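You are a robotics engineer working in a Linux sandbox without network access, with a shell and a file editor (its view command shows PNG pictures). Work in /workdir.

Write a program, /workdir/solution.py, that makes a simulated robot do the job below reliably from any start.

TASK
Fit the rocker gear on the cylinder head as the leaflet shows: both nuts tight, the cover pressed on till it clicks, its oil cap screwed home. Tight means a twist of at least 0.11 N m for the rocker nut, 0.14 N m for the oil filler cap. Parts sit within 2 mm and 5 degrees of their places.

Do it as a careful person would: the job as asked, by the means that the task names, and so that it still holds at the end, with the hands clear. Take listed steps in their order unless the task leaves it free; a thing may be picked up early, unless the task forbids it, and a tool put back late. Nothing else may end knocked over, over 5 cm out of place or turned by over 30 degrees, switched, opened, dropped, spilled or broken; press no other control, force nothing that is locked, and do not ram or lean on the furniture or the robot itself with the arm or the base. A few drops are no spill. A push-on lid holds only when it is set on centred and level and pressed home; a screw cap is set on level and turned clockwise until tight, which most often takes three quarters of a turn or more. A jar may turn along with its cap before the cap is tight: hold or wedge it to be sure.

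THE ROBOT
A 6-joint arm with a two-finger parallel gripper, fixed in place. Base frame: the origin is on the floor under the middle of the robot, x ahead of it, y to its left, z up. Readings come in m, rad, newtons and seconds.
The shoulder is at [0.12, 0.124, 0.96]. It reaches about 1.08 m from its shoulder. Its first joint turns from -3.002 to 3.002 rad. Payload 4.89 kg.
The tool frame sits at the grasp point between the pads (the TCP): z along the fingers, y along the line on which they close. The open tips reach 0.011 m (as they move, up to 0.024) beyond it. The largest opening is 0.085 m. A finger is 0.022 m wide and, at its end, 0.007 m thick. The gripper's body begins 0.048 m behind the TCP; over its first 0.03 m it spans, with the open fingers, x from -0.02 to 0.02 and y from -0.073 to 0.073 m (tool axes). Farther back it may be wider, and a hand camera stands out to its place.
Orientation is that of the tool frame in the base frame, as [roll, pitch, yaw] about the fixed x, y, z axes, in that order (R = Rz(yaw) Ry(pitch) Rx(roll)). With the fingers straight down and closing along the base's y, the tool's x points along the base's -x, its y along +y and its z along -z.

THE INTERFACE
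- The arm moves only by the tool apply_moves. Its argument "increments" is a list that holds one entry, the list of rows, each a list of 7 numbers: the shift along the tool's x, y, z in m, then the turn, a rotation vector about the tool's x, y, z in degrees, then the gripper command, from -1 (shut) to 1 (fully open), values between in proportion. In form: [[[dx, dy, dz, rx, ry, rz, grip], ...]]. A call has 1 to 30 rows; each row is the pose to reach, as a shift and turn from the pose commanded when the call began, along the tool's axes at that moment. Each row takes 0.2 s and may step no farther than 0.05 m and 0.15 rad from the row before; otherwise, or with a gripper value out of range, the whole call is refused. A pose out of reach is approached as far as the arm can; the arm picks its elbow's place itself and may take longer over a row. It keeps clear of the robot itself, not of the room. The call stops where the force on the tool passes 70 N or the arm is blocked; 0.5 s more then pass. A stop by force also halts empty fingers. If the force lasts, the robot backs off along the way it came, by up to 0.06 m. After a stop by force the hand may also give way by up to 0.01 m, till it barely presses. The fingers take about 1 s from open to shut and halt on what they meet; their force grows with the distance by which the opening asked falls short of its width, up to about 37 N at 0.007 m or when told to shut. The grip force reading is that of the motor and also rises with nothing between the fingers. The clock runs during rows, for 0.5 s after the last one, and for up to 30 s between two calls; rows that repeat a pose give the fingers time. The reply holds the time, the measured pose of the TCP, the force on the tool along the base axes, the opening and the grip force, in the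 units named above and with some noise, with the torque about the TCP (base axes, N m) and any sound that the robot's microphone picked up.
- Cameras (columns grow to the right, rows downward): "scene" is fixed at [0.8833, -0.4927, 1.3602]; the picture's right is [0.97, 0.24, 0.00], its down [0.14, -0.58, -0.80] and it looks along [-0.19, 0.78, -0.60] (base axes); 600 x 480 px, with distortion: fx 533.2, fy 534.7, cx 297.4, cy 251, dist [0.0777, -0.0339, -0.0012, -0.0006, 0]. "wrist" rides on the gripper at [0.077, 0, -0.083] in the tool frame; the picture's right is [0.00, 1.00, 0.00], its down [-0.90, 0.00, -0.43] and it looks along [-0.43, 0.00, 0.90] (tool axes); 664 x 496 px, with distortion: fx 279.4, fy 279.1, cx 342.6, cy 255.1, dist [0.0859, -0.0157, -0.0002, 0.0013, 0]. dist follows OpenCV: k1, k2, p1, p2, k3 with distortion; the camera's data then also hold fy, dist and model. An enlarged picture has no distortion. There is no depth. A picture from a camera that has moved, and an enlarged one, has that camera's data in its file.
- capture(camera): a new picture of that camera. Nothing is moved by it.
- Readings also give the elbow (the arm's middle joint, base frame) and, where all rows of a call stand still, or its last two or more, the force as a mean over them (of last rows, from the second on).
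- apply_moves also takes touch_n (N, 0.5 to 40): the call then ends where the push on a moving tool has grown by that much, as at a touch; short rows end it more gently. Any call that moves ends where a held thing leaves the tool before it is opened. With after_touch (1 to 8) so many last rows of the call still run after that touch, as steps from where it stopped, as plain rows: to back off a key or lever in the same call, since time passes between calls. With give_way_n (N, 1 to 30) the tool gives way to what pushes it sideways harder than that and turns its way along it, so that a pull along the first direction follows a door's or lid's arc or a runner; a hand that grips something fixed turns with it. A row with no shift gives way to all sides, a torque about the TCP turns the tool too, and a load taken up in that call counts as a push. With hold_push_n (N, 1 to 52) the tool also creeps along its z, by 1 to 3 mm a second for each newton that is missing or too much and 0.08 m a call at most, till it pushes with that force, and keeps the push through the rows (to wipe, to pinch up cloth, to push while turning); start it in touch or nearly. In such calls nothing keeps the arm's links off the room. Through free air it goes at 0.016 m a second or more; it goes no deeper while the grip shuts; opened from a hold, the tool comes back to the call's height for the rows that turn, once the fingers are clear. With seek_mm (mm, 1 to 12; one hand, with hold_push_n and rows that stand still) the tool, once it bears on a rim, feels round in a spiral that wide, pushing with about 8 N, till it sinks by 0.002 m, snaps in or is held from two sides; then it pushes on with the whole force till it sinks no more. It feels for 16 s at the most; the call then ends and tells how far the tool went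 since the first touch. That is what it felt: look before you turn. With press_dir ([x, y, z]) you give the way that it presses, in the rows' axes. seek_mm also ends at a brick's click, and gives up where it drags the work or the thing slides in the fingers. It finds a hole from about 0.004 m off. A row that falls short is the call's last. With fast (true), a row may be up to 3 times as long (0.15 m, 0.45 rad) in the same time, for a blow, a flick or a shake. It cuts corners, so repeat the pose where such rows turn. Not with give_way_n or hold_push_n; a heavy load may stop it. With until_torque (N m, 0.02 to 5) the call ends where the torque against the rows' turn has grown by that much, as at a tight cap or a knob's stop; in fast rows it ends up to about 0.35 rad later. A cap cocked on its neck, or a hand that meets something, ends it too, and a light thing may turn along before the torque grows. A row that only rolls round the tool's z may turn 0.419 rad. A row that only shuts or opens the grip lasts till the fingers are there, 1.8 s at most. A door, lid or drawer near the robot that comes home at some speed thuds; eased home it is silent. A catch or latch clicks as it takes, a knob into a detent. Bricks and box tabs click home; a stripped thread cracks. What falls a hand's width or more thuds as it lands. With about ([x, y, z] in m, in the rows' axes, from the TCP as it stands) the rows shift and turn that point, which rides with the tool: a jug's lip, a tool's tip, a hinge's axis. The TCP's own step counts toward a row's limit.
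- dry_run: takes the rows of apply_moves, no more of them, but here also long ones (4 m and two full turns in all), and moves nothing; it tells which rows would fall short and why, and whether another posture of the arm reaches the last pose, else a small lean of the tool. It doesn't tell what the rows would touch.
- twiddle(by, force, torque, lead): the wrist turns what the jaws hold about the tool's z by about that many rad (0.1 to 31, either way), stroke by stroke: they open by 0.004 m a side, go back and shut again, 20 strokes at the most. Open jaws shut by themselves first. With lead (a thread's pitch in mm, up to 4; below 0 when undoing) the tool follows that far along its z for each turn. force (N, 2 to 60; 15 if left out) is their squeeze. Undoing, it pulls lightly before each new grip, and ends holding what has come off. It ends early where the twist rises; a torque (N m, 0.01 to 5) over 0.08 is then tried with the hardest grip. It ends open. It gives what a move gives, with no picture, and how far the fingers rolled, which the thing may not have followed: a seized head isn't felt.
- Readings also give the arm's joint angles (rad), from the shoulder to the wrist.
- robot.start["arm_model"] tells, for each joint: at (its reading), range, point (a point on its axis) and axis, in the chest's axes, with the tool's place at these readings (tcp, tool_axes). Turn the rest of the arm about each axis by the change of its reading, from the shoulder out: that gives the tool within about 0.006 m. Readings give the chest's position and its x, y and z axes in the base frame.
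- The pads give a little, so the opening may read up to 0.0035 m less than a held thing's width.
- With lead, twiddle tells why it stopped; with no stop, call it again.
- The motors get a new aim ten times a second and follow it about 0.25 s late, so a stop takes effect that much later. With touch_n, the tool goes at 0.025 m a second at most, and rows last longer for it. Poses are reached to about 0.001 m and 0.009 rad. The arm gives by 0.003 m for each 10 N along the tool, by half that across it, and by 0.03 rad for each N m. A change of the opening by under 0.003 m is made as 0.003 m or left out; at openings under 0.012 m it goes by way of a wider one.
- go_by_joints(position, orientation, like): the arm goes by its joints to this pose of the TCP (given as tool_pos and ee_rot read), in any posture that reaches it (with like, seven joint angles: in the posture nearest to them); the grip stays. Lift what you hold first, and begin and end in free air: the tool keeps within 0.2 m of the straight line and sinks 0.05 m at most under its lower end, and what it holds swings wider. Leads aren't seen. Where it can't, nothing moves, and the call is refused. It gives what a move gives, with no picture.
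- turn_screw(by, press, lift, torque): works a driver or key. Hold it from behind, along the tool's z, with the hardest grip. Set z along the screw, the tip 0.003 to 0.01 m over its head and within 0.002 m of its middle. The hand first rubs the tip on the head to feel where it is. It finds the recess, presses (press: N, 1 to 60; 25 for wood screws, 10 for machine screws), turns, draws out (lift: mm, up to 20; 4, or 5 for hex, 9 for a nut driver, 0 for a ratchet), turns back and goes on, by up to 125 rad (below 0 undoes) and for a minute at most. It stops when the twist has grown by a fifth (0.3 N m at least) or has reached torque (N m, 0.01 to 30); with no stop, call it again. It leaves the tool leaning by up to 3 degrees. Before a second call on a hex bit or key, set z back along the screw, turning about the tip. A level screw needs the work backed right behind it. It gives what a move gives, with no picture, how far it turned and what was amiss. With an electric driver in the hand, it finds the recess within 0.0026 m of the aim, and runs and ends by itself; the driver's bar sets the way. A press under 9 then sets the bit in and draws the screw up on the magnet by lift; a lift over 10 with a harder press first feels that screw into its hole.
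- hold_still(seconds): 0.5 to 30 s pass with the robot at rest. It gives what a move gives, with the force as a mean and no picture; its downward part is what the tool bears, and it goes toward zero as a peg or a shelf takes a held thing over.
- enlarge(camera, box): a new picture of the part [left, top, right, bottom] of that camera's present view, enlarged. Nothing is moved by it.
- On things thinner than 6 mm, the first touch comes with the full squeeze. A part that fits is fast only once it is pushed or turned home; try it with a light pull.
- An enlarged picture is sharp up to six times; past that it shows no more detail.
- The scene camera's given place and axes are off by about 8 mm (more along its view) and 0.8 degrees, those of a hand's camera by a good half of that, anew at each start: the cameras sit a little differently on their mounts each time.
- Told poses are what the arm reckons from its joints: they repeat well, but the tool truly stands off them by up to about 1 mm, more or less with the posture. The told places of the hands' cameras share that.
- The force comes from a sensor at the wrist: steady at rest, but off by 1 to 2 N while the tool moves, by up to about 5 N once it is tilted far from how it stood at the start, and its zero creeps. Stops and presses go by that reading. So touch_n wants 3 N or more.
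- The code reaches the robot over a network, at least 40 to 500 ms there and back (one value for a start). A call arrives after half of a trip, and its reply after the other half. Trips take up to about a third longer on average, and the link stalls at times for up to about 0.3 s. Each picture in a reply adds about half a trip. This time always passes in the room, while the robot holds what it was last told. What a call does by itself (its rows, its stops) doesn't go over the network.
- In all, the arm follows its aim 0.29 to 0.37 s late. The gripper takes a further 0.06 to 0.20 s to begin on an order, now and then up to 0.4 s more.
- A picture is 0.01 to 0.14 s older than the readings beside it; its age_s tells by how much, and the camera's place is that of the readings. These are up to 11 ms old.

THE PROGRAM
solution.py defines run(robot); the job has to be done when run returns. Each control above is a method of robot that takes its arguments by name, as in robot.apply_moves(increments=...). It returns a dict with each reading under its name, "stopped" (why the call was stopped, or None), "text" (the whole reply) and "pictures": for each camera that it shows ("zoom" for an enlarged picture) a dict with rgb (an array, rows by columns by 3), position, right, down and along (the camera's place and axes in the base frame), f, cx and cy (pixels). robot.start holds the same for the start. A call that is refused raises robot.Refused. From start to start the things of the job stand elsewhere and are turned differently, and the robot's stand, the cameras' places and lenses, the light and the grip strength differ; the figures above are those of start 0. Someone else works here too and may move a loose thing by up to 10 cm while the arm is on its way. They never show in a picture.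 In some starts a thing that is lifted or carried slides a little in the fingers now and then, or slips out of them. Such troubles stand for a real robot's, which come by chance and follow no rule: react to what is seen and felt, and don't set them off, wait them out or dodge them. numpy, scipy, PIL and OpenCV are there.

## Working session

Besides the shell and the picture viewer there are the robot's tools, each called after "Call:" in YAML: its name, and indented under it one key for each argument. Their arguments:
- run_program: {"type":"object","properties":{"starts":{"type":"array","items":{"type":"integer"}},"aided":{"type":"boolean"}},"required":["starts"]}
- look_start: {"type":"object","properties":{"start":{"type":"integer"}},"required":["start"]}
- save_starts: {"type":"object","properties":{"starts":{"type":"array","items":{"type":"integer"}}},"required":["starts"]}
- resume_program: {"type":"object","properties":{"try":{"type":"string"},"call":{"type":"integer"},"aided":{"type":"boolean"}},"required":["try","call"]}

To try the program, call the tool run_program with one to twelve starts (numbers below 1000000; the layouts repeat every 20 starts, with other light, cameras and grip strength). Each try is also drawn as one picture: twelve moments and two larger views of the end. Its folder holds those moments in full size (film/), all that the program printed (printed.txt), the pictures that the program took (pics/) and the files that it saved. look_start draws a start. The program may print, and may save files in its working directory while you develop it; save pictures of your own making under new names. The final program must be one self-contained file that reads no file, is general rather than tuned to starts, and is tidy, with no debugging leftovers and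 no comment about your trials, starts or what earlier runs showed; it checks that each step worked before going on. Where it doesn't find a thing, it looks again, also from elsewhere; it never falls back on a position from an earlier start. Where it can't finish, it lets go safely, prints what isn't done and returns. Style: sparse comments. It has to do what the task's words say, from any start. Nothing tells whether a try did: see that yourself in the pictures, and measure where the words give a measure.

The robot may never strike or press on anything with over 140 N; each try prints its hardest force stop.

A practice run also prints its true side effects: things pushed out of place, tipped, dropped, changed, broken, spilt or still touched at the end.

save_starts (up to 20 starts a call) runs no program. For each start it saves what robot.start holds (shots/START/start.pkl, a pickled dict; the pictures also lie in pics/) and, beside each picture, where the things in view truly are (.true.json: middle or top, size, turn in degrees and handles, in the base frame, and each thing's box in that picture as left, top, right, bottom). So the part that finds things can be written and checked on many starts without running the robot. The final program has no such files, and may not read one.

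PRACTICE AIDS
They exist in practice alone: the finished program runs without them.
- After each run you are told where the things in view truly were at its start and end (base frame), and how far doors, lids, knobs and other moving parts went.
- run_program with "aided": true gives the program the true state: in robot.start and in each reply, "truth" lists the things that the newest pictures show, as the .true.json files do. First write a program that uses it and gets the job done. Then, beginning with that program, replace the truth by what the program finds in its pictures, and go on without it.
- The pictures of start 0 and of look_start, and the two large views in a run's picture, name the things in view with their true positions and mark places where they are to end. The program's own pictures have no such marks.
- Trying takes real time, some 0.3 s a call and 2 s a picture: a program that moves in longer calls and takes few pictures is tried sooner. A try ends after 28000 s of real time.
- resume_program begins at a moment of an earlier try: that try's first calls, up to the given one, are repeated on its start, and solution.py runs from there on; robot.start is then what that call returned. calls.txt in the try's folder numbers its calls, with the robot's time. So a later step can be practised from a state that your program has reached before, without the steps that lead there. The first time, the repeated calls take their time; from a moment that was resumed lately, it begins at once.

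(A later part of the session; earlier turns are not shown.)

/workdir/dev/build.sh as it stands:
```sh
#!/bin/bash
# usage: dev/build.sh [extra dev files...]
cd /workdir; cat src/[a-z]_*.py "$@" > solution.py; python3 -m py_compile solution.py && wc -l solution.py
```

```bash
cd /workdir && cat src/g_find.py; cat dev/t_drop.py
```

```text
# ---------------------------------------------------------------- finding

CELL = 0.002


def tints(rgb, blur=0.8, black=8):
    """Redness, yellowness and brightness, as logarithms."""
    r, g, b = np.moveaxis(np.log(cv2.GaussianBlur(rgb.astype(np.float32), (0, 0), blur) + black), -1, 0)
    return np.stack([r - g, g - b, (r + g) / 2], -1)


def top_view(view, image, frame, half, step):
    """The image as it lies on a level plane, where that shows, and the plane's points."""
    x, y = np.meshgrid(*(np.arange(-h, h + step / 2, step) for h in half))
    points = apply(frame, np.stack([x, y, 0 * x], -1))
    pixels = view.project(points)
    shown = view.within(pixels) & ((points - view.eye) @ view.T[:3, 2] > 0.05)
    return cv2.remap(image, pixels.astype(np.float32), None, cv2.INTER_LINEAR), shown, points


def find_board(view, base):
    """The board's pose, from the oblong of its size that holds the most wood, and how well it fits."""
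    tint = tints(view.rgb)
    red, yellow, light = np.moveaxis(tint - np.median(tint, (0, 1)), -1, 0)
    wood = ((yellow > 0.11) & (yellow < 0.45) & (np.abs(red - 0.5 * yellow) < 0.1) & (light > -0.6)).astype(np.uint8)
    pixel = np.unravel_index(cv2.distanceTransform(cv2.medianBlur(wood, 15), cv2.DIST_L2, 3).argmax(), wood.shape)[::-1]
    size, found = BOARD.solids[0].most[:2] * 2 / 0.008, []
    for z in np.arange(0.5, min(1.0, view.eye[2] - 0.15), 0.02):
        centre = view.on_level([pixel], z)[0]
        votes, shown, _ = top_view(view, 2 * wood.astype(np.float32) - 1, flat(*centre), (0.8, 0.8), 0.008)
        best = -np.inf, None
        for yaw in range(0, 180, 3):
            turned = cv2.warpAffine(votes * shown, cv2.getRotationMatrix2D((100, 100), yaw, 1), votes.shape)
            inner, middle, outer = (cv2.boxFilter(turned, -1, tuple(int(s) // 2 * 2 + 1 for s in size + grow),
                                                  normalize=False, borderType=0) for grow in (-8, 0, 8))
            score = 2 * middle - outer - 0.8 * inner
            row, column = np.unravel_index(score.argmax(), score.shape)
            if score.max() > best[0]:
                best = score.max(), flat(*centre, rad(yaw)) @ flat((column - 100) * 0.008, (row - 100) * 0.008, 0)
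        found.append(best)
    poses = [T for _, T in sorted(found, key=lambda f: -f[0])[:4]]
    poses = [max(spun(T, 2), key=lambda P: P[:3, 1] @ (P[:3, 3] - base)) for T in poses]
    return max((fit(BOARD, T, [view], spread(20, (1, 1, 3)), reaches=(12, 9, 6, 4, 3, 3)) for T in poses),
               key=lambda f: f.quality, default=Fit(None, 0, 0, 0))


def ramp(x, low, high):
    return np.clip((x - low) / (high - low), 0, 1)


def likeness(tint, colour, beyond):
    """How much each cell looks like a part of that colour, from its tint beside the wood's and from
    how far beyond the board's edge it lies."""
    red, yellow, _ = np.moveaxis(tint, -1, 0)
    if colour == "red":
        return ramp(red - yellow, 0.3, 0.7)
    if colour == "yellow":
        return ramp(yellow - red, 0.15, 0.4)
    if colour == "brown":
        return ramp(red, 0.08, 0.2) * ramp(yellow, 0.05, 0.2)
    if colour == "no wood":
        return ramp(-yellow, 0.08, 0.2) * (beyond < -0.02)
    weight = (beyond > 0.006).astype(np.float32)
    for _ in range(2):
        table = cv2.blur(tint * weight[..., None], (35, 35)) / (cv2.blur(weight, (35, 35))[..., None] + 1e-6)
        weight *= np.exp(-(norm(tint - table, axis=-1) / 0.2) ** 2)
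    contrast = np.fmin(np.where(beyond < 0.005, norm(tint * (3, 3, 0.6), axis=-1), 1),
                       np.where(beyond > -0.005, norm((tint - table) * (3, 3, 1.1), axis=-1), 1))
    return ramp(contrast, 0.2, 0.7) * ramp(yellow, 0.2, 0.05) * ramp(red - yellow, 0.45, 0.3)


def bulk(model):
    return min(model.radius, 1.5 * np.ptp(model.corners, axis=0).min())


def grain_for(model):
    return np.clip(model.radius / MM / 25, 1.0, 2.5)


def peaks(like, points, model):
    like, places = cv2.GaussianBlur(like, (0, 0), 0.45 * bulk(model) / CELL), []
    while len(places) < 5 and like.max() > 0.12:
        places.append(points[np.unravel_index(like.argmax(), like.shape)])
        like[norm(points - places[-1], axis=-1) < 0.9 * model.radius + 0.006] = 0
    return places


def filled(like, points, eye, model, T):
    """How much more of the colour lies within the model's outline than round it."""
    near = norm(np.cross(points - eye, unit(apply(T, model.middle) - eye)), axis=-1) < 2 * model.radius
    inside = np.zeros(like.shape, np.uint8)
    inside[near] = hidden(points[near] + 0.06 * (points[near] - eye), eye, [(model, T)])
    ring = cv2.dilate(inside, np.ones((11, 11))) - cv2.dilate(inside, np.ones((3, 3)))
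    return (like * inside).sum() / (inside.sum() + 1) - (like * ring).sum() / (ring.sum() + 1)


def changes(view, before, level):
    """For each pixel, how surely the view differs from an earlier one from the same place."""
    pixels = np.stack(np.meshgrid(*map(np.arange, view.size)), -1)
    there = before.project(view.on_level(pixels, level)).reshape(pixels.shape).astype(np.float32)
    now, then = tints(view.rgb, 1.2, 60), cv2.remap(tints(before.rgb, 1.2, 60), there, None, cv2.INTER_LINEAR)
    then += np.median(now - then, (0, 1))
    off = np.maximum(now - cv2.dilate(then, np.ones((3, 3))), cv2.erode(then, np.ones((3, 3))) - now).clip(0)
    new = ramp(norm(off * (2, 2, 1), axis=-1), 0.03, 0.09).astype(np.float32) * before.within(there)
    return cv2.morphologyEx(new, cv2.MORPH_OPEN, np.ones((3, 3)))


def first_hit(eye, point, solids):
    way = np.linspace(eye, point + 0.1 * (point - eye), 200)
    return way[np.argmax(distances(way, solids) < 0.001)]


class Finder(Lookout):
    def on_bench(self, view, image):
        return top_view(view, image, self.board @ mm(0, -18, 7), (0.48, 0.2), CELL)

    def colour_map(self, view, colour, known):
        """Where on the bench a view shows the colour with no known thing to explain it."""
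        tint, shown, points = self.on_bench(view, tints(view.rgb))
        below = view.eye + (points - view.eye) * (view.eye[2] - self.board[2, 3]) / (view.eye[2] - points[0, 0, 2])
        beyond = (np.abs(apply(inv(self.board), below)) - BOARD.solids[0].most)[..., :2].max(-1)
        beyond[~shown] = np.nan
        wood = np.median(tint[beyond < -0.02], 0) if (beyond < -0.02).any() else 0
        like = (likeness(tint - wood, colour, beyond) * shown).astype(np.float32)
        explained = np.zeros(like.shape, np.uint8)
        explained[like > 0] = hidden(points[like > 0], view.eye, known + view.hand)
        return like * (1 - cv2.dilate(explained, np.ones((5, 5)))), points

    def candidates(self, thing, view, like, points, anyhow=False):
        """Scored sets of poses, one for each peak of like; anyhow: not only flat on the bench."""
        kind, model, known = thing.kind, thing.model, self.solids(thing)
        reach, grain = (model.radius - 0.6 * bulk(model)) / MM + 5, grain_for(model)
        for place in peaks(like, points, model):
            place = first_hit(view.eye, place, known) + unit(view.eye - place) * 0.007 if anyhow else place
            poses = [T for rest in thing.rests for T in self.restings(kind, place, rest)]
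            poses = search(model, poses, [view], grid(reach, reach, 0, grain), grain, known[1:], 12)
            poses = [(score, T) for score, T in poses if clearance(apply(T, model.skin()), known[1:]) > -0.004][:3]
            if anyhow:
                loose = search(model, tumbled(kind, place + UP * 0.15 * model.radius), [view],
                               grid(reach, reach, 0, 1.6 * grain), 1.6 * grain, (), 6)
                poses += narrowed(model, loose, [view], grid(4, 4, 12, (grain, grain, 6)), grain, (), 3)
            fits = [best_fit(model, [found], [view], spread((5, 5, 1), 5), known[1:]) for found in poses]
            scores = [0.6 * f.quality + 0.4 * f.weakest + filled(like, points, view.eye, model, f.T) for f in fits]
            if max(scores, default=0) > 0.5:
                yield max(scores), [fits[k].T for k in np.argsort(scores)[::-1]]

    def by_colour(self, thing, view):
        return list(self.candidates(thing, view, *self.colour_map(view, thing.kind.colour, self.solids(thing)[1:])))

    def by_change(self, thing, view, before, had):
        """Candidates from what is new in a view; in the one before it the thing was at had."""
        new = changes(view, before, self.board[2, 3] + 0.03)
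        outline = cv2.convexHull(view.project(apply(had, thing.model.corners)).astype(np.int32))
        there = cv2.fillConvexPoly(np.zeros(new.shape, np.uint8), outline, 1)
        if new[there > 0].sum() < 0.1 * there.sum():
            yield 2.0, [had]
        new *= 1 - cv2.dilate(there, np.ones((5, 5)))
        view = view.only(new)
        edges = ramp(norm(np.dstack(view.slope(0.8)), axis=-1), 0.1, 0.3).astype(np.float32)
        like, shown, points = self.on_bench(view, cv2.dilate(new * edges, np.ones((5, 5))))
        like[like > 0] *= ~hidden(points[like > 0], view.eye, view.hand)
        yield from self.candidates(thing, view, like * shown, points, True)

    def by_guess(self, thing, views):
        model, others, grain = thing.model, self.solids(thing)[1:], grain_for(thing.model)
        found = []
        for guess in thing.guesses:
            poses = search(model, swayed(model, guess, 12), views, grid(12, 12, 6, (grain, grain, 6)), grain, others, 2)
            credit, T = self.best_of(thing, [(0, guess)] + poses, views)
            if credit > 0.3:
                found.append((2.5 * credit, [T]))
        return found

    def find_bench(self):
        arm = self.arm
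        start = moved(arm.aim, UP * 0.08)
        for swing_by in (0.4, -0.4, 0.8, -0.8, 0):
            for camera in (arm.scene, arm.picture):
                found = find_board(camera(), arm.base)
                if found.quality > 0.5:
                    self.board = flat(*found.T[:3, 3], yaw_of(found.T))
                    return
            arm.go(moved(arm.aim, UP * (start[2, 3] - arm.aim[2, 3])), pose(arm.base, turn(UP * swing_by)) @ pose(-arm.base) @ start)
        raise Stuck("the work board isn't to be seen")

    def fit_board(self, views, reach, rise):
        found = search(BOARD, [self.board @ flat(0, 0, 0, rad(a)) for a in (-2, -1, 0, 1, 2)], views,
                       grid(reach, reach, rise, (3, 3, 7)), 4, self.solids()[2:], 3)
        self.board = max((fit(BOARD, T, views, spread((10, 10, rise / 5 + 0.1), (0.02, 0.02, 2)), self.solids()[2:],
                              (6, 4, 3, 2, 2)) for _, T in found), key=lambda f: f.quality).T

    def find_head(self, views):
        found = []
        for view in views:
            for place in peaks(*self.colour_map(view, "no wood", []), HEAD)[:2]:
                poses = spun(flat(*place[:2], self.board[2, 3]), 48)
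                poses = [T for _, T in search(HEAD, poses, [view], grid(80, 80, 0, 4), 4, keep=3)]
                found += search(HEAD, [T @ flat(0, 0, 0, rad(a)) for T in poses for a in (-3, 0, 3)], views,
                                grid(16, 16, 16, (2, 2, 8)), 3, keep=1)
        score, head = max(found, key=lambda f: f[0], default=(0, None))
        self.head = head if score > 0.2 else None

    def tiles(self):
        return [apply(self.board, (x, -0.02, 0)) for x in (-0.28, 0, 0.28)]

    def survey(self):
        self.find_bench()
        views = []
        for _ in range(3):
            views = [self.overview(place, views[k:k + 1]) for k, place in enumerate(self.tiles())]
            self.fit_board(views, 54, 49)
            self.find_head(views)
            if self.head is not None and self.calibrate():
                break
        else:
            raise Stuck("the cylinder head can't be made out")
        for view in views:
            view.correct(self.arm.mount)
        self.board[2, 3] = self.head[2, 3]
        self.fit_board(views, 27, 0)
        shifts = grid(6, 6, 0, 0.5)
        evidence = sum(view.slide(kind.model, self.board @ T, shifts, MM, [])[0] for view in views for kind, T in ON_STANDS)
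        self.board = moved(self.board, shifts[evidence.argmax()])
        self.things = [Thing(kind, self.board @ T) for kind, T in ON_STANDS]
        for kind in LOOSE:
            thing = Thing(kind, self.board)
            score, poses = max((f for view in views for f in self.by_colour(thing, view)),
                               key=lambda f: f[0], default=(0, [thing.T]))
            thing.T, thing.lost = poses[0], score < 0.9
            self.things.append(thing)

    def sightings(self, thing):
        """Candidates for a lost thing, look after look: first in pictures taken again from where the
        earlier ones were, then by its colour all over the bench, then that from other sides."""
        near, seen = thing.middle, {}
        views = [self.view_from(before.tool, before.framed) for before, _ in self.references]
        found = self.by_guess(thing, views)
        for view, (before, had) in zip(views, self.references):
            found += self.by_change(thing, view, before, had[thing]) if thing.model.radius < 0.05 else self.by_colour(thing, view)
        yield found
        places = [near] + sorted(self.tiles(), key=lambda place: norm(place - near))
        for k in 2 * list(range(len(places))):
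            if k in seen:
                thing.rests = thing.kind.rests
            seen[k] = [self.overview(places[k], seen.get(k, ()))]
            yield self.by_colour(thing, seen[k][0])

    def seek(self, thing):
        last, tried = thing.T, []
        thing.lost = True
        for found in self.sightings(thing):
            count = len(tried)
            for score, (thing.T, *guesses) in sorted(found, key=lambda f: -f[0]):
                if len(tried) < count + 3 and sum(norm(thing.middle - place) < 0.015 for place in tried) < 1 + (score > 1):
                    tried.append(thing.middle)
                    if self.locate(thing, guesses, LIKELY if score > 0.9 else SURE):
                        return True
        thing.T = last
        return False

    def glance(self, view, thing, reach):
        """The thing's pose in the view, within about reach (mm) of its place; None if it is plainly not there."""
        others = self.solids(thing)[1:]
        (_, T), = search(thing.model, [thing.T], [view], grid(reach, reach, 0, 0.7), 1.0, others)
        found = fit(thing.model, T, [view], spread(1.5, 3), others, (1.4, 1, 0.7))
        return thing.T if found.points < 20 else found.T if found.quality > 0.35 else None

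    def remembered(self, place):
        """An overview; the first two of a step are kept, to tell later what has changed."""
        view = self.overview(place)
        if len(self.references) < 2:
            self.references.append((view, {t: t.T for t in self.things}))
        return view

    def look_round(self, thing):
        view = self.remembered(thing.middle)
        for other in self.things:
            near = not (other is thing or other.step or other.lost) and norm(other.middle - thing.middle) < 0.2
            if near and self.glance(view, other, 3) is None and not self.locate(other):
                self.seek(other)

    def find(self, thing):
        """Measures a thing's pose, and makes sure of what lies round it."""
        if not thing.lost:
            self.look_round(thing)
        if thing.lost or not self.locate(thing):
            if not self.seek(thing):
                raise Stuck("the %s isn't to be found" % thing.kind.name)
            self.look_round(thing)


# ================================================================ dev: deliberate drops
import random
RNG = random.Random(int(time.time() * 1e6) % 1000003)
_carry, _do2, _pick, _insert, _hang = Job.carry, Job.do, Job.pick, Job.insert, Job.hang_gasket
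DROP_WHERE = ["lift", "carry"]
DROPS_PER_STEP, STEP_CAP, DROP_KINDS = 1, 520, list(ALL_KINDS.values())


def meddle(name, f, kw):
    job = DEV["job"]
    if name != "apply_moves" or DEV.get("drop_in") is None or not job.arm.holding:
        return f(**kw)
    rows = kw["increments"][0]
    k = DEV["drop_in"]
    if k >= len(rows):
        DEV["drop_in"] -= len(rows)
        return f(**kw)
    DEV["drop_in"] = None
    DEV["drops"].pop(0)
    rows = [r[:6] + [r[6] if i < k else min(r[6] + 0.3, 1.0)] for i, r in enumerate(rows[:k + 3])]
    S = pose(rows[max(k - 1, 0)][:3], turn(rad(rows[max(k - 1, 0)][3:6])))
    T = inv(job.board) @ job.arm.aim @ S @ job.in_hand
    r = dict(f(increments=[rows]))
    r["stopped"] = r["stopped"] or "the held thing left the tool"
    DEV["dropped"] = job.held
    say("DROP", job.held.kind.name, "at", (apply(T, job.held.model.middle) * 1e3).round(), "height %.0f" % (lowest(job.held.model, T) * 1e3), "step", DEV["where"],
        "from head %.0f" % (norm((inv(job.head) @ job.board @ T)[:2, 3]) * 1e3))
    return r


def armed(where, rows):
    if DEV.get("drops") and DEV["drops"][0] == where:
        DEV["drop_in"], DEV["where"] = rows, where


def pick(self, thing, plan):
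    armed("lift", RNG.choice([1, 2, 3, 4]))
    try:
        _pick(self, thing, plan)
    finally:
        DEV["drop_in"] = None


def carry(self, goal):
    far = norm((goal - self.arm.aim)[:2, 3])
    if norm((goal @ self.in_hand - self.head)[:2, 3]) < 0.06:
        armed("carry", int(RNG.random() * max(far - 0.12, 0.02) / CARRY_STEP))
        armed("near", int(max(far - RNG.uniform(0.02, 0.1), 0) / CARRY_STEP) + 3)
    try:
        _carry(self, goal)
    finally:
        DEV["drop_in"] = None


def over(plain):
    def wrapped(self, step):
        armed("over", RNG.choice([0, 0, 2, 4]))
        armed("near", 0)
        try:
            return plain(self, step)
        finally:
            DEV["drop_in"] = None
    return wrapped


def do2(self, step):
    DEV["drops"] = [RNG.choice(DROP_WHERE) for _ in range(DROPS_PER_STEP)] if step.kind in DROP_KINDS else []
    DEV["meddle"], t0 = meddle, self.arm.reply["time"]
    DEV["cap"] = min(t0 + STEP_CAP + 200 * (step.kind is ROCKER_NUT), RUN_CAP)
    _do2(self, step)
    say("RESULT ok", step.kind.name, "%.0f s" % (self.arm.reply["time"] - t0))


Job.carry, Job.do, Job.pick, Job.insert, Job.hang_gasket = carry, do2, pick, over(_insert), over(_hang)
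RUN_CAP = 3200
```

```bash
cd /workdir && cat runs/018_start48/log.txt | cut -c1-200 | tail -30; cat dev/lg.sh; cat dev/hooks.py; cp -r src /tmp/src_018; dev/build.sh dev/hooks.py; tail -5 solution.py
```

```text
[303 993s] CHECKPOINT 9 MB 128
[303 993s] ===== 9 gasket
[312 1010s] locate gasket True q 0.85/0.81 credits 0.83@0 0.83@0 0.33@0 0.28@0 views 2 at [-225.    44.3   11.8] yaw -0.3 tilt 0.0 true-est [-0.4  0.5 -0.9] yaw 0.0 tilt 0 cpu 1.9
[312 1010s] plan (0.00 -44.10 23.04 | 0.0 180.0 0.0) w 9.0 spare 8 lean 0/0 roll 1.16/0.86 stretch 0.685 cpu 3.5
[317 1026s] close_in False off [ 0.01  0.07 -0.24]
[319 1030s] picked o 8.80 g 45 in hand (0.11 44.10 22.80 | 0.0 180.0 0.0)
[321 1037s] sight  GASKET q [0.93 0.93 0.93 0.93 0.50] n 344 moved(tool) [-0.36  0.11  0.16  0.11  0.14  0.21]  true-est [ 0.1  0.2 -0.1] yaw 0.0 tilt 0 cpu 0.2
[323 1040s] sight  GASKET q [0.90 0.90 0.57 0.53 0.55 0.77] n 363 moved(tool) [-0.    0.04 -0.02 -0.   -0.02 -0.01] head [-0.08  0.13 -0.   -0.  ] true-est [-0.1  0.6 -0.1] yaw 0.0 tilt 0 cpu 0.3
[328 1048s] close_in False off [-0.03  0.07  0.23]
[329 1048s]   . apply_moves {'touch_n': 3} F [0.1 0.1 0.6] Mz 0.020 o 8.8 g 45 stopped in row 11: TOUCH
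[332 1056s] SEATED gasket views 1 q 0.76/0.73 n 313 off [ 0.41 -0.6  -0.05 -0.04  0.16  0.02] true-est [ 0.3  0.3 -0.9] yaw 0.0 tilt 0
[332 1056s] RESULT ok gasket 62 s
#!/bin/bash
# usage: dev/lg.sh run [grep -E pattern] [width] -> condensed log
for d in $(ls -d /workdir/runs/$1); do echo "== $(basename $d)"
grep -E "${2:-.}" $d/log.txt | sed -E 's/credits ([^ ]+) [^v]*views/cr \1 v/; s/ cpu [0-9.]+//; s/; trying again//; s/ +/ /g; s/; the commanded pose is now the measured one//; s/\. apply_moves//; s/stops so far: //' | cut -c1-${3:-170}; done


# ================================================================ dev hooks
import pickle, time, os, resource
np.set_printoptions(suppress=True, precision=2, linewidth=170)
DEV = dict(n=0, truth=None, t0=time.time(), depth=0, fits=[], job=None)
TRUTH_NAMES = {"pushrod guide plate": GUIDE_PLATE, "pushrod": PUSHROD, "rocker arm": ROCKER_ARM, "rocker pivot ball": PIVOT_BALL,
               "cork cover gasket": CORK_GASKET, "rocker nut": ROCKER_NUT, "rocker cover": ROCKER_COVER, "oil filler cap": OIL_CAP}
MODEL_NAMES = {id(v): k for k, v in list(globals().items()) if isinstance(v, Model)}


def say(*a):
    job = DEV["job"]
    print("[%d %.0fs]" % (DEV.get("calls", 0), job.arm.reply["time"] if job else 0), *a, flush=True, file=DEV.get("out"))


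def pm(T):
    return "(%.2f %.2f %.2f | %.1f %.1f %.1f)" % (*(T[:3, 3] * 1e3), *np.degrees(turn_of(T[:3, :3])))


def dg(A, B):
    return gap(A, B) * ([1e3] * 3 + [57.3] * 3)


class TimeCap(Stuck):
    pass


class Spy:
    def __init__(self, robot):
        self._r = robot
        self.start, self.Refused = robot.start, robot.Refused

    def __getattr__(self, name):
        f = getattr(self._r, name)

        def call(**kw):
            r = DEV["meddle"](name, f, kw) if DEV.get("meddle") else f(**kw)
            DEV["calls"] = DEV.get("calls", 0) + 1
            if r.get("time", 0) > DEV.get("cap", 2300) and name == "enlarge":
                DEV["cap"] = 1e9
                raise TimeCap("time cap")
            if r.get("truth"):
                DEV["truth"] = r["truth"]
            text = r["text"]
            tail = text[text.find("]]", text.find("chest axes")) + 2:].strip().replace("\n", " | ") if "chest axes" in text else ""
            opts = {k: v for k, v in kw.items() if k != "increments"}
            if name not in ("capture", "enlarge") and (set(opts) - {"touch_n"} or r["stopped"] or tail or abs(r["force"][2]) > 2.5 and DEV.get("loud")):
                say("  .", name, opts, "F", np.array(r["force"]), "Mz %.3f" % r["moment"][2], "o %.1f g %.0f" % (r["opening"] * 1e3, r["grip_force"]),
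                    tail.replace("the force on the tool changed by as much as was asked; the commanded pose now lies on the row's line, as far along as the tool got", "TOUCH"))
            return r
        return call


def overlay(tag, view, items):
    img = np.ascontiguousarray(view.rgb[..., ::-1])
    img = (255 * (img / 255.0) ** 0.7).astype(np.uint8)
    for k, (model, T, others) in enumerate(items):
        _, px, _ = view.outline(model, T, others, max(model.step, 7 / view.scale(apply(T, model.middle))))
        for u, v in px:
            cv2.circle(img, (int(u * 16), int(v * 16)), 12, ((0, 255, 0), (255, 0, 255), (255, 255, 0))[k % 3], -1, cv2.LINE_AA, 4)
    DEV["n"] += 1
    cv2.putText(img, "%d %s" % (DEV.get("calls", 0), tag), (5, 20), 0, 0.6, (0, 0, 255), 2)
    cv2.imwrite("ov%05d_%s.jpg" % (DEV.get("calls", 0) * 10 + DEV["n"] % 10, tag.split()[0]), img)


def watch(cls, name, after):
    plain = getattr(cls, name)

    def wrapped(self, *a, **k):
        first = len(DEV["fits"])
        t = time.process_time()
        DEV["depth"] += 1
        try:
            out = plain(self, *a, **k)
            DEV["cpu"] = time.process_time() - t
            after(self, out, DEV["fits"][first:], *a, **k)
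        finally:
            DEV["depth"] -= 1
            del DEV["fits"][first:]
        return out
    setattr(cls, name, wrapped)


_fit = fit


def fit(model, T, views, W=FREE, others=(), *a, **k):
    out = _fit(model, T, views, W, others, *a, **k)
    if DEV["depth"]:
        DEV["fits"].append((model, T, list(views), others, out))
    return out


def true_of(kind, point):
    things = DEV["truth"] or []
    things = things["things"] if isinstance(things, dict) else things
    c = [t for t in things if TRUTH_NAMES.get(t["name"]) is kind]
    if not c:
        return ""
    t = min(c, key=lambda t: norm(np.array(t["centre"]) - point))
    return "true-est %s yaw %s tilt %s" % (((np.array(t["centre"]) - point) * 1e3).round(1), t["yaw"], t["tilt"])


def qs(fits):
    return " ".join("%.2f" % x[4].quality for x in fits if x)


_credit = Job.credit


def credit(self, thing, found, views):
    c = _credit(self, thing, found, views)
    DEV.setdefault("credits", []).append((c, found, len(views)))
    return c


Job.credit = credit


def packed(v):
    return dict(rgb=np.asarray(v.rgb, np.uint8), told=v.told, f=v.f, c=v.c, dist=v.dist, tool=v.tool, framed=v.framed, opening=getattr(v, "opening", 85))


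def snapshot(job):
    return dict(board=job.board, head=job.head, mount=job.arm.mount, held=job.things.index(job.held) if job.held else None,
                things=[dict(kind=t.kind.name, T=t.T, lost=t.lost, step=None if t.step is None else [s is t.step for s in STEPS].index(True),
                             all_rests=t.rests is t.kind.rests) for t in job.things])


def truths(kind):
    things = DEV["truth"] or []
    things = things["things"] if isinstance(things, dict) else things
    return [t for t in things if TRUTH_NAMES.get(t["name"]) is kind]


def dump(tag, **what):
    if not DEV.get("offline"):
        pickle.dump(what, open("d%04d_%s.pkl" % (DEV.get("calls", 0), tag), "wb"))


_picture, _locate, _by_guess = Arm.picture, Job.locate, Job.by_guess


def picture(self, *a, **k):
    view = _picture(self, *a, **k)
    view.opening = round(self.opening / MM)
    DEV["pics"] = DEV.get("pics", [])[-3:] + [packed(view)]
    return view


def locate(self, thing, guesses=(), needed=SURE):
    DEV["pics"], DEV["credits"], state = [], [], snapshot(self)
    out = _locate(self, thing, guesses, needed)
    if DEV.get("dropped") is thing or len(DEV["pics"]) > 2 or DEV.get("dump_all"):
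        dump("loc", state=state, index=self.things.index(thing), guesses=guesses, needed=needed, views=DEV["pics"], truth=truths(thing.kind), out=out, T=thing.T)
    return out


def by_guess(self, thing, views):
    dump("seek", state=snapshot(self), index=self.things.index(thing), guesses=thing.guesses, views=[packed(v) for v in views],
         before=[(packed(v), had[thing]) for v, had in self.references], truth=truths(thing.kind))
    return _by_guess(self, thing, views)


Arm.picture, Job.locate, Job.by_guess = picture, locate, by_guess


def after_locate(self, out, fits, thing, *a, **k):
    credits = DEV.pop("credits", [])
    most = max(c[2] for c in credits)
    credits = sorted((c for c in credits if c[2] == most), key=lambda c: -c[0])
    f = credits[0][1]
    model, _, views, others, _ = fits[-1]
    say("locate", thing.kind.name, out, "q %.2f/%.2f" % (f.quality, f.weakest), "credits", " ".join("%.2f@%.0f" % (c, np.degrees(tilt_of(g.T))) for c, g, _ in credits[:4]),
        "views", most, "at", (apply(inv(self.board) @ f.T, model.middle) * 1e3).round(1),
        "yaw %.1f tilt %.1f" % (np.degrees(yaw_of(f.T)), np.degrees(tilt_of(f.T))), true_of(thing.kind, apply(f.T, model.middle)), "cpu %.1f" % DEV["cpu"])
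    for v in views:
        overlay("loc " + thing.kind.name + " %.2f" % f.quality, v, [(model, f.T, others)])


def after_sight(self, out, fits, *a, **k):
    model, T, views, others, f = fits[0]
    now = views[0].tool @ self.in_hand
    slid = norm(gap(now, f.T)) > 1e-6
    d = gap(T, now)
    d = np.r_[d[:3] @ views[0].tool[:3, :3] * 1e3, d[3:] @ views[0].tool[:3, :3] * 57.3]
    say("sight", "SLID" if slid else "", MODEL_NAMES[id(model)], "q [%s] n %d" % (qs(fits), f.points), "moved(tool)", d,
        "head %s" % dg(fits[-1][1], self.head)[[0, 1, 2, 5]] if fits[-1][0] is HEAD else "", true_of(self.held.kind, apply(now, model.middle)), "cpu %.1f" % DEV["cpu"])
    overlay("sight", views[0], [(model, now, ())] + ([(HEAD, self.head, fits[-1][3])] if fits[-1][0] is HEAD else []))


def after_seated(self, out, fits, thing, step):
    model, _, views, others, f = [f for f in fits if f and f[4].T is thing.T][-1]
    say("SEATED" if out else "NOT SEATED", thing.kind.name, "views", len(views), "q %.2f/%.2f n %d" % (f.quality, f.weakest, f.points),
        "off", dg(nearest_seat(thing.kind, self.head @ step.seat, f.T), f.T), true_of(thing.kind, apply(f.T, model.middle)))
    for v in views:
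        overlay("seat", v, [(model, f.T, others)])


def after_glance(self, out, fits, view, thing, reach):
    f = fits[-1][4]
    if out is None or thing.step and not self.within(out, thing.step, 0.003):
        say("NOT SHOWN" if out is None else "LOOKS OFF", "%s %.2f/%d" % (thing.kind.name, f.quality, f.points), dg(thing.T, f.T), true_of(thing.kind, thing.middle))
        overlay("notshown", view, [(thing.model, f.T, ())])


def after_found(tag):
    def after(self, out, fits, thing, *a):
        out = sorted(out, key=lambda f: -f[0])
        if self.head is not None and thing in self.things or out and out[0][0] > 0.85:
            say(tag, thing.kind.name, " ".join("%.2f" % a for a, _ in out[:6]), out and pm(inv(self.board) @ out[0][1][0]),
                out and true_of(thing.kind, apply(out[0][1][0], thing.model.middle)), "cpu %.1f" % DEV["cpu"])
    return after


def after_pick(self, out, fits, thing, plan):
    say("picked o %.2f g %.0f" % (self.arm.opening * 1e3, self.arm.reply["grip_force"]), "in hand", pm(self.in_hand))


def after_plan(self, out, fits, thing, *a, **k):
    if out is None:
        DEV["nones"] = DEV.get("nones", 0) + 1
        return DEV["nones"] == 1 and say("plan: none; cpu %.1f" % DEV["cpu"])
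    DEV["nones"] = 0
    lean = lambda T: np.degrees(angle(T[:3, 2], -UP))
    put = out.goal @ out.grasp.tool
    say("plan", pm(out.grasp.tool), "w %.1f spare %.0f" % (out.grasp.width * 1e3, out.spare * 1e3), "lean %.0f/%.0f" % (lean(out.pick), lean(put)),
        "roll %.2f/%.2f stretch %.3f" % (self.arm.posture(out.pick).roll, self.arm.posture(put).roll, self.arm.posture(out.pick).stretch), "cpu %.1f" % DEV["cpu"])


def after_calibrate(self, out, fits, *a, **k):
    say("calibrated", out, pm(self.arm.mount), "head", pm(self.head), "q", " ".join("%.2f" % max(f[4].quality for f in fits if f[2][0] is v) for v in {id(f[2][0]): f[2][0] for f in fits}.values()), "cpu %.1f" % DEV["cpu"])


watch(Arm, "close_in", lambda self, out, fits, T, p, *a, **k: say("close_in", out, "off", (apply(self.tool, p) - apply(T, p)) * 1e3))
watch(Job, "locate", after_locate)
watch(Job, "sight", after_sight)
watch(Job, "plan", after_plan)
watch(Job, "seated", after_seated)
watch(Job, "glance", after_glance)
watch(Job, "by_colour", after_found("by_colour"))
_by_change = Job.by_change
Job.by_change = lambda *a: list(_by_change(*a))
watch(Job, "by_change", after_found("by_change"))
watch(Job, "by_guess", after_found("by_guess"))
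watch(Job, "nudge_gasket", lambda self, out, fits, thing: say("NUDGED"))
watch(Job, "pick", after_pick)
watch(Job, "seek", lambda self, out, fits, thing: say("SEEK", thing.kind.name, out))
watch(Job, "catch_thread", lambda self, out, fits, step, free: say("catch_thread", out, "height %.2f" % (self.height(step) * 1e3)))
watch(Job, "tighten", lambda self, out, fits, thing, step: say("tight at height %.2f" % ((thing.T - self.head @ step.seat)[2, 3] * 1e3)))
watch(Job, "fit_board", lambda self, out, fits, *a: say("board", pm(self.board), qs(fits)))
watch(Job, "find_head", lambda self, out, fits, *a: say("head", self.head is not None and pm(self.head)))
_print = print


def print(*a, **k):
    if "file" not in k:
        say("PRINT", *a)
    _print(*a, **k)


watch(Job, "calibrate", after_calibrate)
watch(Job, "lower", lambda self, out, fits, step, h, *a, **k: say("lower to %.1f -> %.2f" % (h * 1e3, self.height(step) * 1e3), out,
                                                            "xy off", (inv(self.head @ step.seat) @ self.arm.tool @ self.in_hand)[:2, 3] * 1e3))


ALL_KINDS = {k.name: k for k in TRUTH_NAMES.values()}


def checkpoint(job, name, **extra):
    arm = job.arm
    state = dict(snapshot(job), extra=extra, calls=DEV.get("calls", 0),
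                 job={k: v for k, v in vars(job).items() if k in ("in_hand", "width")},
                 arm={k: getattr(arm, k) for k in ("grip", "holding", "mount", "aim", "bias")},
                 start={k: v for k, v in DEV["start"].items() if k != "truth"})
    pickle.dump(state, open("cp_%s.pkl" % name, "wb"))
    say("CHECKPOINT", name, "MB", resource.getrusage(resource.RUSAGE_SELF).ru_maxrss >> 10)


def fill(job, state):
    job.board, job.head, job.things = state["board"], state["head"], []
    for d in state["things"]:
        t = Thing(ALL_KINDS[d["kind"]], d["T"])
        t.lost = d["lost"]
        if d.get("fitted"):
            t.step = min((s for s in STEPS if s.kind is t.kind), key=lambda s: norm((job.head @ s.seat - t.T)[:3, 3]))
        if d.get("step") is not None:
            t.step = STEPS[d["step"]]
        if d.get("all_rests"):
            t.rests = t.kind.rests
        job.things.append(t)
    job.held = None if state["held"] is None else job.things[state["held"]]


def restore(robot, path):
    state = pickle.load(open(path, "rb"))
    DEV["out"] = open("log.txt", "w")
    now, spy = robot.start, Spy(robot)
    spy.start = DEV["start"] = state["start"]
    job = DEV["job"] = Job(spy)
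    job.arm.read(now)
    vars(job.arm).update(state["arm"])
    vars(job).update(state["job"])
    fill(job, state)
    DEV["calls"] = state["calls"]
    return job, state["extra"]


def begin(robot):
    DEV["out"] = open("log.txt", "w")
    DEV["start"] = robot.start
    job = DEV["job"] = Job(Spy(robot))
    return job



_do = Job.do


def do(self, step):
    k = [s is step for s in STEPS].index(True)
    checkpoint(self, k, k=k)
    say("=====", k, step.kind.name)
    DEV["loud"] = bool(step.kind.pitch) or step.kind is ROCKER_COVER
    try:
        _do(self, step)
    except (Trouble, Stuck):
        raise
    except Exception:
        import traceback
        say("CRASH", traceback.format_exc())
        raise


Job.do = do
_survey = Job.survey


def survey(self):
    try:
        _survey(self)
    except Exception:
        import traceback
        say("CRASH", traceback.format_exc())
        raise


Job.survey = survey
_Job, _run = Job, run
RESUME = None


def run(robot):
    global Job, STEPS_ALL
    if RESUME:
        job, extra = restore(robot, RESUME)
        for step in STEPS[extra["k"]:extra["k"] + RESUME_STEPS]:
            job.do(step)
        return job.retire()
    job = begin(robot)
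    Job = lambda robot: job
    try:
        _run(robot)
    except BaseException:
        import traceback
        say("CRASH", traceback.format_exc())
        raise
    finally:
        Job = _Job
    say("END real %.0f cpu %.0f" % (time.time() - DEV["t0"], time.process_time()), "MB", resource.getrusage(resource.RUSAGE_SELF).ru_maxrss >> 10)
2231 solution.py
        say("CRASH", traceback.format_exc())
        raise
    finally:
        Job = _Job
    say("END real %.0f cpu %.0f" % (time.time() - DEV["t0"], time.process_time()), "MB", resource.getrusage(resource.RUSAGE_SELF).ru_maxrss >> 10)
```

Call:
run_program:
  starts: [81,82,83,84,85,86,87,88,89]
  aided: true

```text
start 81: the program ran to its end; ended at 1140 s after 615 calls; force stops 0; side effects: none; picture: runs/019_start81/film.png
truly, at the start (base frame, m): small cylinder head middle [0.644, -0.31, 0.79], turned -131.0 degrees; pushrod guide plate middle [0.5, -0.165, 0.751], turned -90.0 degrees; pushrod middle [0.5, -0.03, 0.772], turned -90.0 degrees; rocker arm middle [0.462, -0.516, 0.74], turned 124.0 degrees; rocker pivot ball middle [0.585, -0.48, 0.745], turned -90.0 degrees; pushrod middle [0.5, -0.085, 0.772], turned -90.0 degrees; rocker arm middle [0.477, -0.687, 0.739], turned 5.0 degrees; rocker pivot ball middle [0.585, -0.54, 0.745], turned -90.0 degrees; cork cover gasket middle [0.65, -0.105, 0.743], turned -90.0 degrees; rocker nut middle [0.445, -0.565, 0.741], turned 121.0 degrees; rocker nut middle [0.748, -0.503, 0.741], turned 141.0 degrees; rocker cover middle [0.671, -0.641, 0.774], turned -15.0 degrees; oil filler cap middle [0.427, -0.056, 0.737], turned 2.0 degrees; cylinder head board middle [0.605, -0.33, 0.741], turned -90.0 degrees
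truly, at the end (base frame, m): small cylinder head middle [0.644, -0.31, 0.79], turned -131.0 degrees; pushrod guide plate middle [0.566, -0.25, 0.741], turned -131.0 degrees; pushrod middle [0.5, -0.03, 0.772], turned -90.0 degrees; rocker arm middle [0.462, -0.516, 0.74], turned 124.0 degrees; rocker pivot ball middle [0.585, -0.48, 0.745], turned -90.0 degrees; pushrod middle [0.5, -0.085, 0.772], turned -90.0 degrees; rocker arm middle [0.477, -0.687, 0.739], turned 5.0 degrees; rocker pivot ball middle [0.585, -0.54, 0.745], turned -90.0 degrees; cork cover gasket middle [0.65, -0.105, 0.743], turned -90.0 degrees; rocker nut middle [0.445, -0.565, 0.741], turned 121.0 degrees; rocker nut middle [0.748, -0.503, 0.741], turned 141.0 degrees; rocker cover middle [0.671, -0.641, 0.774], turned -15.0 degrees; oil filler cap middle [0.427, -0.056, 0.737], turned 2.0 degrees; cylinder head board middle [0.605, -0.33, 0.741], turned -90.0 degrees; cylinder head leaflet middle [0.922, -0.362, 0.853], turned -96.0 degrees
the guide plate doesn't go in; trying again
the guide plate doesn't go in; trying again
the guide plate doesn't go in; trying again
the guide plate doesn't go in; trying again
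the guide plate has moved; trying again
the guide plate doesn't go in; trying again
the guide plate doesn't go in; trying again
the guide plate doesn't go in; trying again
Stopped: the guide plate can't be brought to its place. Not fitted: guide plate, pushrod, pushrod, rocker arm, rocker arm, pivot ball, pivot ball, rocker nut, rocker nut, gasket, rocker cover, oil cap.

start 82: the program ran to its end; ended at 1575 s after 484 calls; force stops 0; side effects: none; picture: runs/019_start82/film.png
truly, at the start (base frame, m): small cylinder head middle [0.645, 0.142, 0.79], turned -116.0 degrees; pushrod guide plate middle [0.506, 0.272, 0.751], turned -45.0 degrees; pushrod middle [0.41, 0.368, 0.772], turned -45.0 degrees; rocker arm middle [0.669, 0.343, 0.74], turned 4.0 degrees; rocker pivot ball middle [0.788, 0.11, 0.745], turned -45.0 degrees; pushrod middle [0.449, 0.329, 0.772], turned -45.0 degrees; rocker arm middle [0.83, -0.067, 0.74], turned -158.0 degrees; rocker pivot ball middle [0.831, 0.067, 0.745], turned -45.0 degrees; cork cover gasket middle [0.569, 0.421, 0.743], turned -45.0 degrees; rocker nut middle [0.943, 0.044, 0.741], turned 70.0 degrees; rocker nut middle [0.782, -0.128, 0.728], turned -47.0 degrees; rocker cover middle [0.909, 0.138, 0.774], turned -45.0 degrees; oil filler cap middle [0.812, 0.231, 0.74], turned -164.0 degrees
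truly, at the end (base frame, m): small cylinder head middle [0.645, 0.142, 0.79], turned -116.0 degrees; cork cover gasket middle [0.652, 0.138, 0.793], turned 64.0 degrees; rocker cover middle [0.653, 0.138, 0.837], turned -116.0 degrees; oil filler cap middle [0.653, 0.138, 0.879], turned -24.0 degrees; cylinder head board middle [0.697, 0.23, 0.741], turned -45.0 degrees

start 83: the program ran to its end; ended at 1208 s after 408 calls; force stops 0; side effects: none; picture: runs/019_start83/film.png
truly, at the start (base frame, m): small cylinder head middle [0.632, 0.178, 0.79], turned 130.0 degrees; pushrod guide plate middle [0.47, 0.166, 0.751], turned -45.0 degrees; pushrod middle [0.375, 0.262, 0.772], turned -45.0 degrees; rocker arm middle [0.83, 0.121, 0.74], turned -164.0 degrees; rocker pivot ball middle [0.753, 0.004, 0.745], turned -45.0 degrees; pushrod middle [0.414, 0.223, 0.772], turned -45.0 degrees; rocker arm middle [0.796, 0.042, 0.74], turned 47.0 degrees; rocker pivot ball middle [0.795, -0.039, 0.745], turned -45.0 degrees; cork cover gasket middle [0.534, 0.315, 0.743], turned -45.0 degrees; rocker nut middle [0.753, -0.18, 0.741], turned -21.0 degrees; rocker nut middle [0.74, 0.042, 0.741], turned 58.0 degrees; rocker cover middle [0.876, -0.214, 0.771], turned -163.0 degrees; oil filler cap middle [0.53, 0.035, 0.74], turned -56.0 degrees; cylinder head board middle [0.661, 0.124, 0.741], turned -45.0 degrees
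truly, at the end (base frame, m): small cylinder head middle [0.632, 0.178, 0.79], turned 130.0 degrees; cork cover gasket middle [0.626, 0.172, 0.793], turned -50.0 degrees; rocker cover middle [0.625, 0.172, 0.837], turned -50.0 degrees; oil filler cap middle [0.625, 0.172, 0.879], turned 91.0 degrees; cylinder head board middle [0.661, 0.124, 0.741], turned -45.0 degrees; cylinder head leaflet middle [0.915, 0.311, 0.853], turned -47.0 degrees

start 84: the program ran to its end; ended at 1277 s after 418 calls; force stops 0; side effects: none; picture: runs/019_start84/film.png
truly, at the start (base frame, m): small cylinder head middle [0.726, 0.196, 0.79], turned 38.0 degrees; pushrod guide plate middle [0.506, 0.202, 0.751], turned -45.0 degrees; pushrod middle [0.41, 0.297, 0.772], turned -45.0 degrees; rocker arm middle [0.813, 0.09, 0.74], turned 149.0 degrees; rocker pivot ball middle [0.788, 0.039, 0.745], turned -45.0 degrees; pushrod middle [0.449, 0.258, 0.772], turned -45.0 degrees; rocker arm middle [0.816, -0.072, 0.74], turned -123.0 degrees; rocker pivot ball middle [0.831, -0.004, 0.745], turned -45.0 degrees; cork cover gasket middle [0.569, 0.35, 0.743], turned -45.0 degrees; rocker nut middle [0.759, -0.141, 0.741], turned 164.0 degrees; rocker nut middle [0.879, -0.158, 0.741], turned -76.0 degrees; rocker cover middle [0.986, -0.001, 0.774], turned -64.0 degrees; oil filler cap middle [0.639, -0.035, 0.737], turned -107.0 degrees
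truly, at the end (base frame, m): small cylinder head middle [0.726, 0.195, 0.79], turned 38.0 degrees; cork cover gasket middle [0.721, 0.203, 0.793], turned 38.0 degrees; rocker cover middle [0.72, 0.203, 0.837], turned -142.0 degrees; oil filler cap middle [0.72, 0.203, 0.879], turned -88.0 degrees; cylinder head board middle [0.696, 0.159, 0.741], turned -45.0 degrees; cylinder head leaflet middle [0.908, 0.406, 0.853], turned -38.0 degrees

start 85: the program ran to its end; ended at 1207 s after 399 calls; force stops 0; side effects: none; picture: runs/019_start85/film.png
truly, at the start (base frame, m): small cylinder head middle [0.78, 0.285, 0.79], turned 177.0 degrees; pushrod guide plate middle [0.576, 0.272, 0.751], turned -45.0 degrees; pushrod middle [0.481, 0.368, 0.772], turned -45.0 degrees; rocker arm middle [0.658, 0.176, 0.74], turned -120.0 degrees; rocker pivot ball middle [0.859, 0.11, 0.745], turned -45.0 degrees; pushrod middle [0.52, 0.329, 0.772], turned -45.0 degrees; rocker arm middle [0.881, -0.096, 0.74], turned 160.0 degrees; rocker pivot ball middle [0.902, 0.067, 0.745], turned -45.0 degrees; cork cover gasket middle [0.64, 0.421, 0.743], turned -45.0 degrees; rocker nut middle [0.634, 0.139, 0.741], turned -14.0 degrees; rocker nut middle [0.742, 0.035, 0.741], turned -73.0 degrees; rocker cover middle [1.043, 0.046, 0.774], turned -26.0 degrees; oil filler cap middle [0.675, 0.509, 0.74], turned 120.0 degrees
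truly, at the end (base frame, m): small cylinder head middle [0.78, 0.285, 0.79], turned 177.0 degrees; cork cover gasket middle [0.78, 0.277, 0.793], turned -3.0 degrees; rocker cover middle [0.78, 0.276, 0.837], turned -2.0 degrees; oil filler cap middle [0.78, 0.276, 0.879], turned -114.0 degrees; cylinder head board middle [0.767, 0.23, 0.741], turned -45.0 degrees; cylinder head leaflet middle [1.033, 0.422, 0.853], turned -55.0 degrees

start 86: the program ran to its end; ended at 1676 s after 493 calls; force stops 0; side effects: none; picture: runs/019_start86/film.png
truly, at the start (base frame, m): small cylinder head middle [0.74, 0.188, 0.79], turned 26.0 degrees; pushrod guide plate middle [0.506, 0.202, 0.751], turned -45.0 degrees; pushrod middle [0.41, 0.297, 0.772], turned -45.0 degrees; rocker arm middle [0.894, -0.121, 0.74], turned 36.0 degrees; rocker pivot ball middle [0.788, 0.039, 0.745], turned -45.0 degrees; pushrod middle [0.449, 0.258, 0.772], turned -45.0 degrees; rocker arm middle [0.761, -0.017, 0.74], turned 19.0 degrees; rocker pivot ball middle [0.831, -0.004, 0.745], turned -45.0 degrees; cork cover gasket middle [0.569, 0.35, 0.743], turned -45.0 degrees; rocker nut middle [0.928, -0.067, 0.741], turned -61.0 degrees; rocker nut middle [0.814, -0.155, 0.741], turned -31.0 degrees; rocker cover middle [0.931, 0.065, 0.774], turned -137.0 degrees; oil filler cap middle [0.324, 0.291, 0.737], turned 83.0 degrees
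truly, at the end (base frame, m): small cylinder head middle [0.74, 0.188, 0.79], turned 26.0 degrees; pushrod guide plate middle [0.73, 0.207, 0.807], turned -154.0 degrees; pushrod middle [0.745, 0.225, 0.786], turned -134.0 degrees; rocker arm middle [0.755, 0.206, 0.831], turned 27.0 degrees; rocker pivot ball middle [0.715, 0.189, 0.833], turned -3.0 degrees; pushrod middle [0.706, 0.206, 0.786], turned -121.0 degrees; rocker arm middle [0.715, 0.187, 0.831], turned 26.0 degrees; rocker pivot ball middle [0.754, 0.209, 0.833], turned -11.0 degrees; cork cover gasket middle [0.721, 0.197, 0.81], turned 29.0 degrees; rocker nut middle [0.715, 0.189, 0.848], turned 50.0 degrees; rocker nut middle [0.754, 0.208, 0.848], turned 106.0 degrees; rocker cover middle [0.931, 0.065, 0.774], turned -137.0 degrees; oil filler cap middle [0.323, 0.291, 0.736], turned 82.0 degrees; cylinder head board middle [0.696, 0.159, 0.741], turned -45.0 degrees; cylinder head leaflet middle [0.901, 0.363, 0.853], turned -45.0 degrees
the part left the fingers; trying again
the fingers missed the gasket; trying again
the fingers missed the gasket; trying again
the fingers missed the gasket; trying again
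the fingers missed the gasket; trying again
the fingers missed the gasket; trying again
the fingers missed the gasket; trying again
the fingers missed the gasket; trying again
Stopped: the gasket can't be brought to its place. Not fitted: gasket, rocker cover, oil cap.

start 87: the program ran to its end; ended at 1331 s after 443 calls; force stops 0; side effects: none; picture: runs/019_start87/film.png
truly, at the start (base frame, m): small cylinder head middle [0.386, -0.701, 0.79], turned -84.0 degrees; pushrod guide plate middle [0.585, -0.55, 0.751], turned -180.0 degrees; pushrod middle [0.72, -0.55, 0.772], turned -180.0 degrees; rocker arm middle [0.475, -0.54, 0.74], turned -102.0 degrees; rocker pivot ball middle [0.27, -0.635, 0.745], turned -180.0 degrees; pushrod middle [0.665, -0.55, 0.772], turned -180.0 degrees; rocker arm middle [0.083, -0.478, 0.736], turned -137.0 degrees; rocker pivot ball middle [0.21, -0.635, 0.745], turned -180.0 degrees; cork cover gasket middle [0.645, -0.7, 0.743], turned -180.0 degrees; rocker nut middle [0.191, -0.461, 0.728], turned -3.0 degrees; rocker nut middle [0.349, -0.547, 0.741], turned 147.0 degrees; rocker cover middle [0.058, -0.691, 0.774], turned 48.0 degrees; oil filler cap middle [0.352, -0.487, 0.74], turned 80.0 degrees; cylinder head board middle [0.42, -0.655, 0.741], turned -180.0 degrees
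truly, at the end (base frame, m): small cylinder head middle [0.386, -0.701, 0.79], turned -84.0 degrees; cork cover gasket middle [0.395, -0.7, 0.793], turned -84.0 degrees; rocker cover middle [0.395, -0.7, 0.837], turned 96.0 degrees; oil filler cap middle [0.395, -0.7, 0.879], turned -156.0 degrees; cylinder head board middle [0.42, -0.655, 0.741], turned 180.0 degrees; cylinder head leaflet middle [0.497, -0.97, 0.853], turned -176.0 degrees

start 88: the program ran to its end; ended at 1339 s after 420 calls; force stops 0; side effects: none; picture: runs/019_start88/film.png
truly, at the start (base frame, m): small cylinder head middle [0.43, 0.661, 0.79], turned 0.0 degrees; pushrod guide plate middle [0.265, 0.55, 0.751], turned 0.0 degrees; pushrod middle [0.13, 0.55, 0.772], turned 0.0 degrees; rocker arm middle [0.676, 0.49, 0.74], turned 103.0 degrees; rocker pivot ball middle [0.58, 0.635, 0.745], turned 0.0 degrees; pushrod middle [0.185, 0.55, 0.772], turned 0.0 degrees; rocker arm middle [0.743, 0.565, 0.74], turned -81.0 degrees; rocker pivot ball middle [0.64, 0.635, 0.745], turned 0.0 degrees; cork cover gasket middle [0.205, 0.7, 0.743], turned 0.0 degrees; rocker nut middle [0.755, 0.655, 0.741], turned -135.0 degrees; rocker nut middle [0.44, 0.492, 0.741], turned -58.0 degrees; rocker cover middle [0.612, 0.747, 0.774], turned -162.0 degrees; oil filler cap middle [0.059, 0.571, 0.738], turned -88.0 degrees
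truly, at the end (base frame, m): small cylinder head middle [0.43, 0.661, 0.79], turned 0.0 degrees; cork cover gasket middle [0.43, 0.669, 0.793], turned 0.0 degrees; rocker cover middle [0.43, 0.67, 0.837], turned -180.0 degrees; oil filler cap middle [0.43, 0.67, 0.879], turned -55.0 degrees; cylinder head board middle [0.43, 0.655, 0.741], turned 0.0 degrees; cylinder head leaflet middle [0.45, 0.969, 0.853], turned 5.0 degrees

start 89: the program ran to its end; ended at 1971 s after 642 calls; force stops 0; side effects: none; picture: runs/019_start89/film.png
truly, at the start (base frame, m): small cylinder head middle [0.748, 0.118, 0.79], turned 132.0 degrees; pushrod guide plate middle [0.576, 0.202, 0.751], turned -45.0 degrees; pushrod middle [0.481, 0.297, 0.772], turned -45.0 degrees; rocker arm middle [0.885, -0.173, 0.74], turned -174.0 degrees; rocker pivot ball middle [0.859, 0.039, 0.745], turned -45.0 degrees; pushrod middle [0.52, 0.258, 0.772], turned -45.0 degrees; rocker arm middle [0.973, 0.072, 0.74], turned 0.0 degrees; rocker pivot ball middle [0.902, -0.004, 0.745], turned -45.0 degrees; cork cover gasket middle [0.64, 0.35, 0.743], turned -45.0 degrees; rocker nut middle [0.812, 0.209, 0.741], turned 93.0 degrees; rocker nut middle [0.675, 0.014, 0.741], turned 73.0 degrees; rocker cover middle [1.016, -0.143, 0.771], turned 144.0 degrees; oil filler cap middle [0.513, 0.397, 0.74], turned -131.0 degrees; cylinder head board middle [0.767, 0.159, 0.741], turned -45.0 degrees
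truly, at the end (base frame, m): small cylinder head middle [0.748, 0.118, 0.79], turned 132.0 degrees; cork cover gasket middle [0.741, 0.112, 0.793], turned -48.0 degrees; rocker cover middle [0.741, 0.112, 0.837], turned 132.0 degrees; oil filler cap middle [0.741, 0.112, 0.879], turned -20.0 degrees; cylinder head board middle [0.767, 0.159, 0.741], turned -45.0 degrees; cylinder head leaflet middle [0.945, 0.441, 0.853], turned -41.0 degrees
the part left the fingers; trying again
there is no way to grip the pushrod; trying again
there is no way to grip the pushrod; trying again
there is no way to grip the pushrod; trying again
there is no way to grip the pushrod; trying again
there is no way to grip the pushrod; trying again
the fingers missed the pushrod; trying again
the part left the fingers; trying again
```

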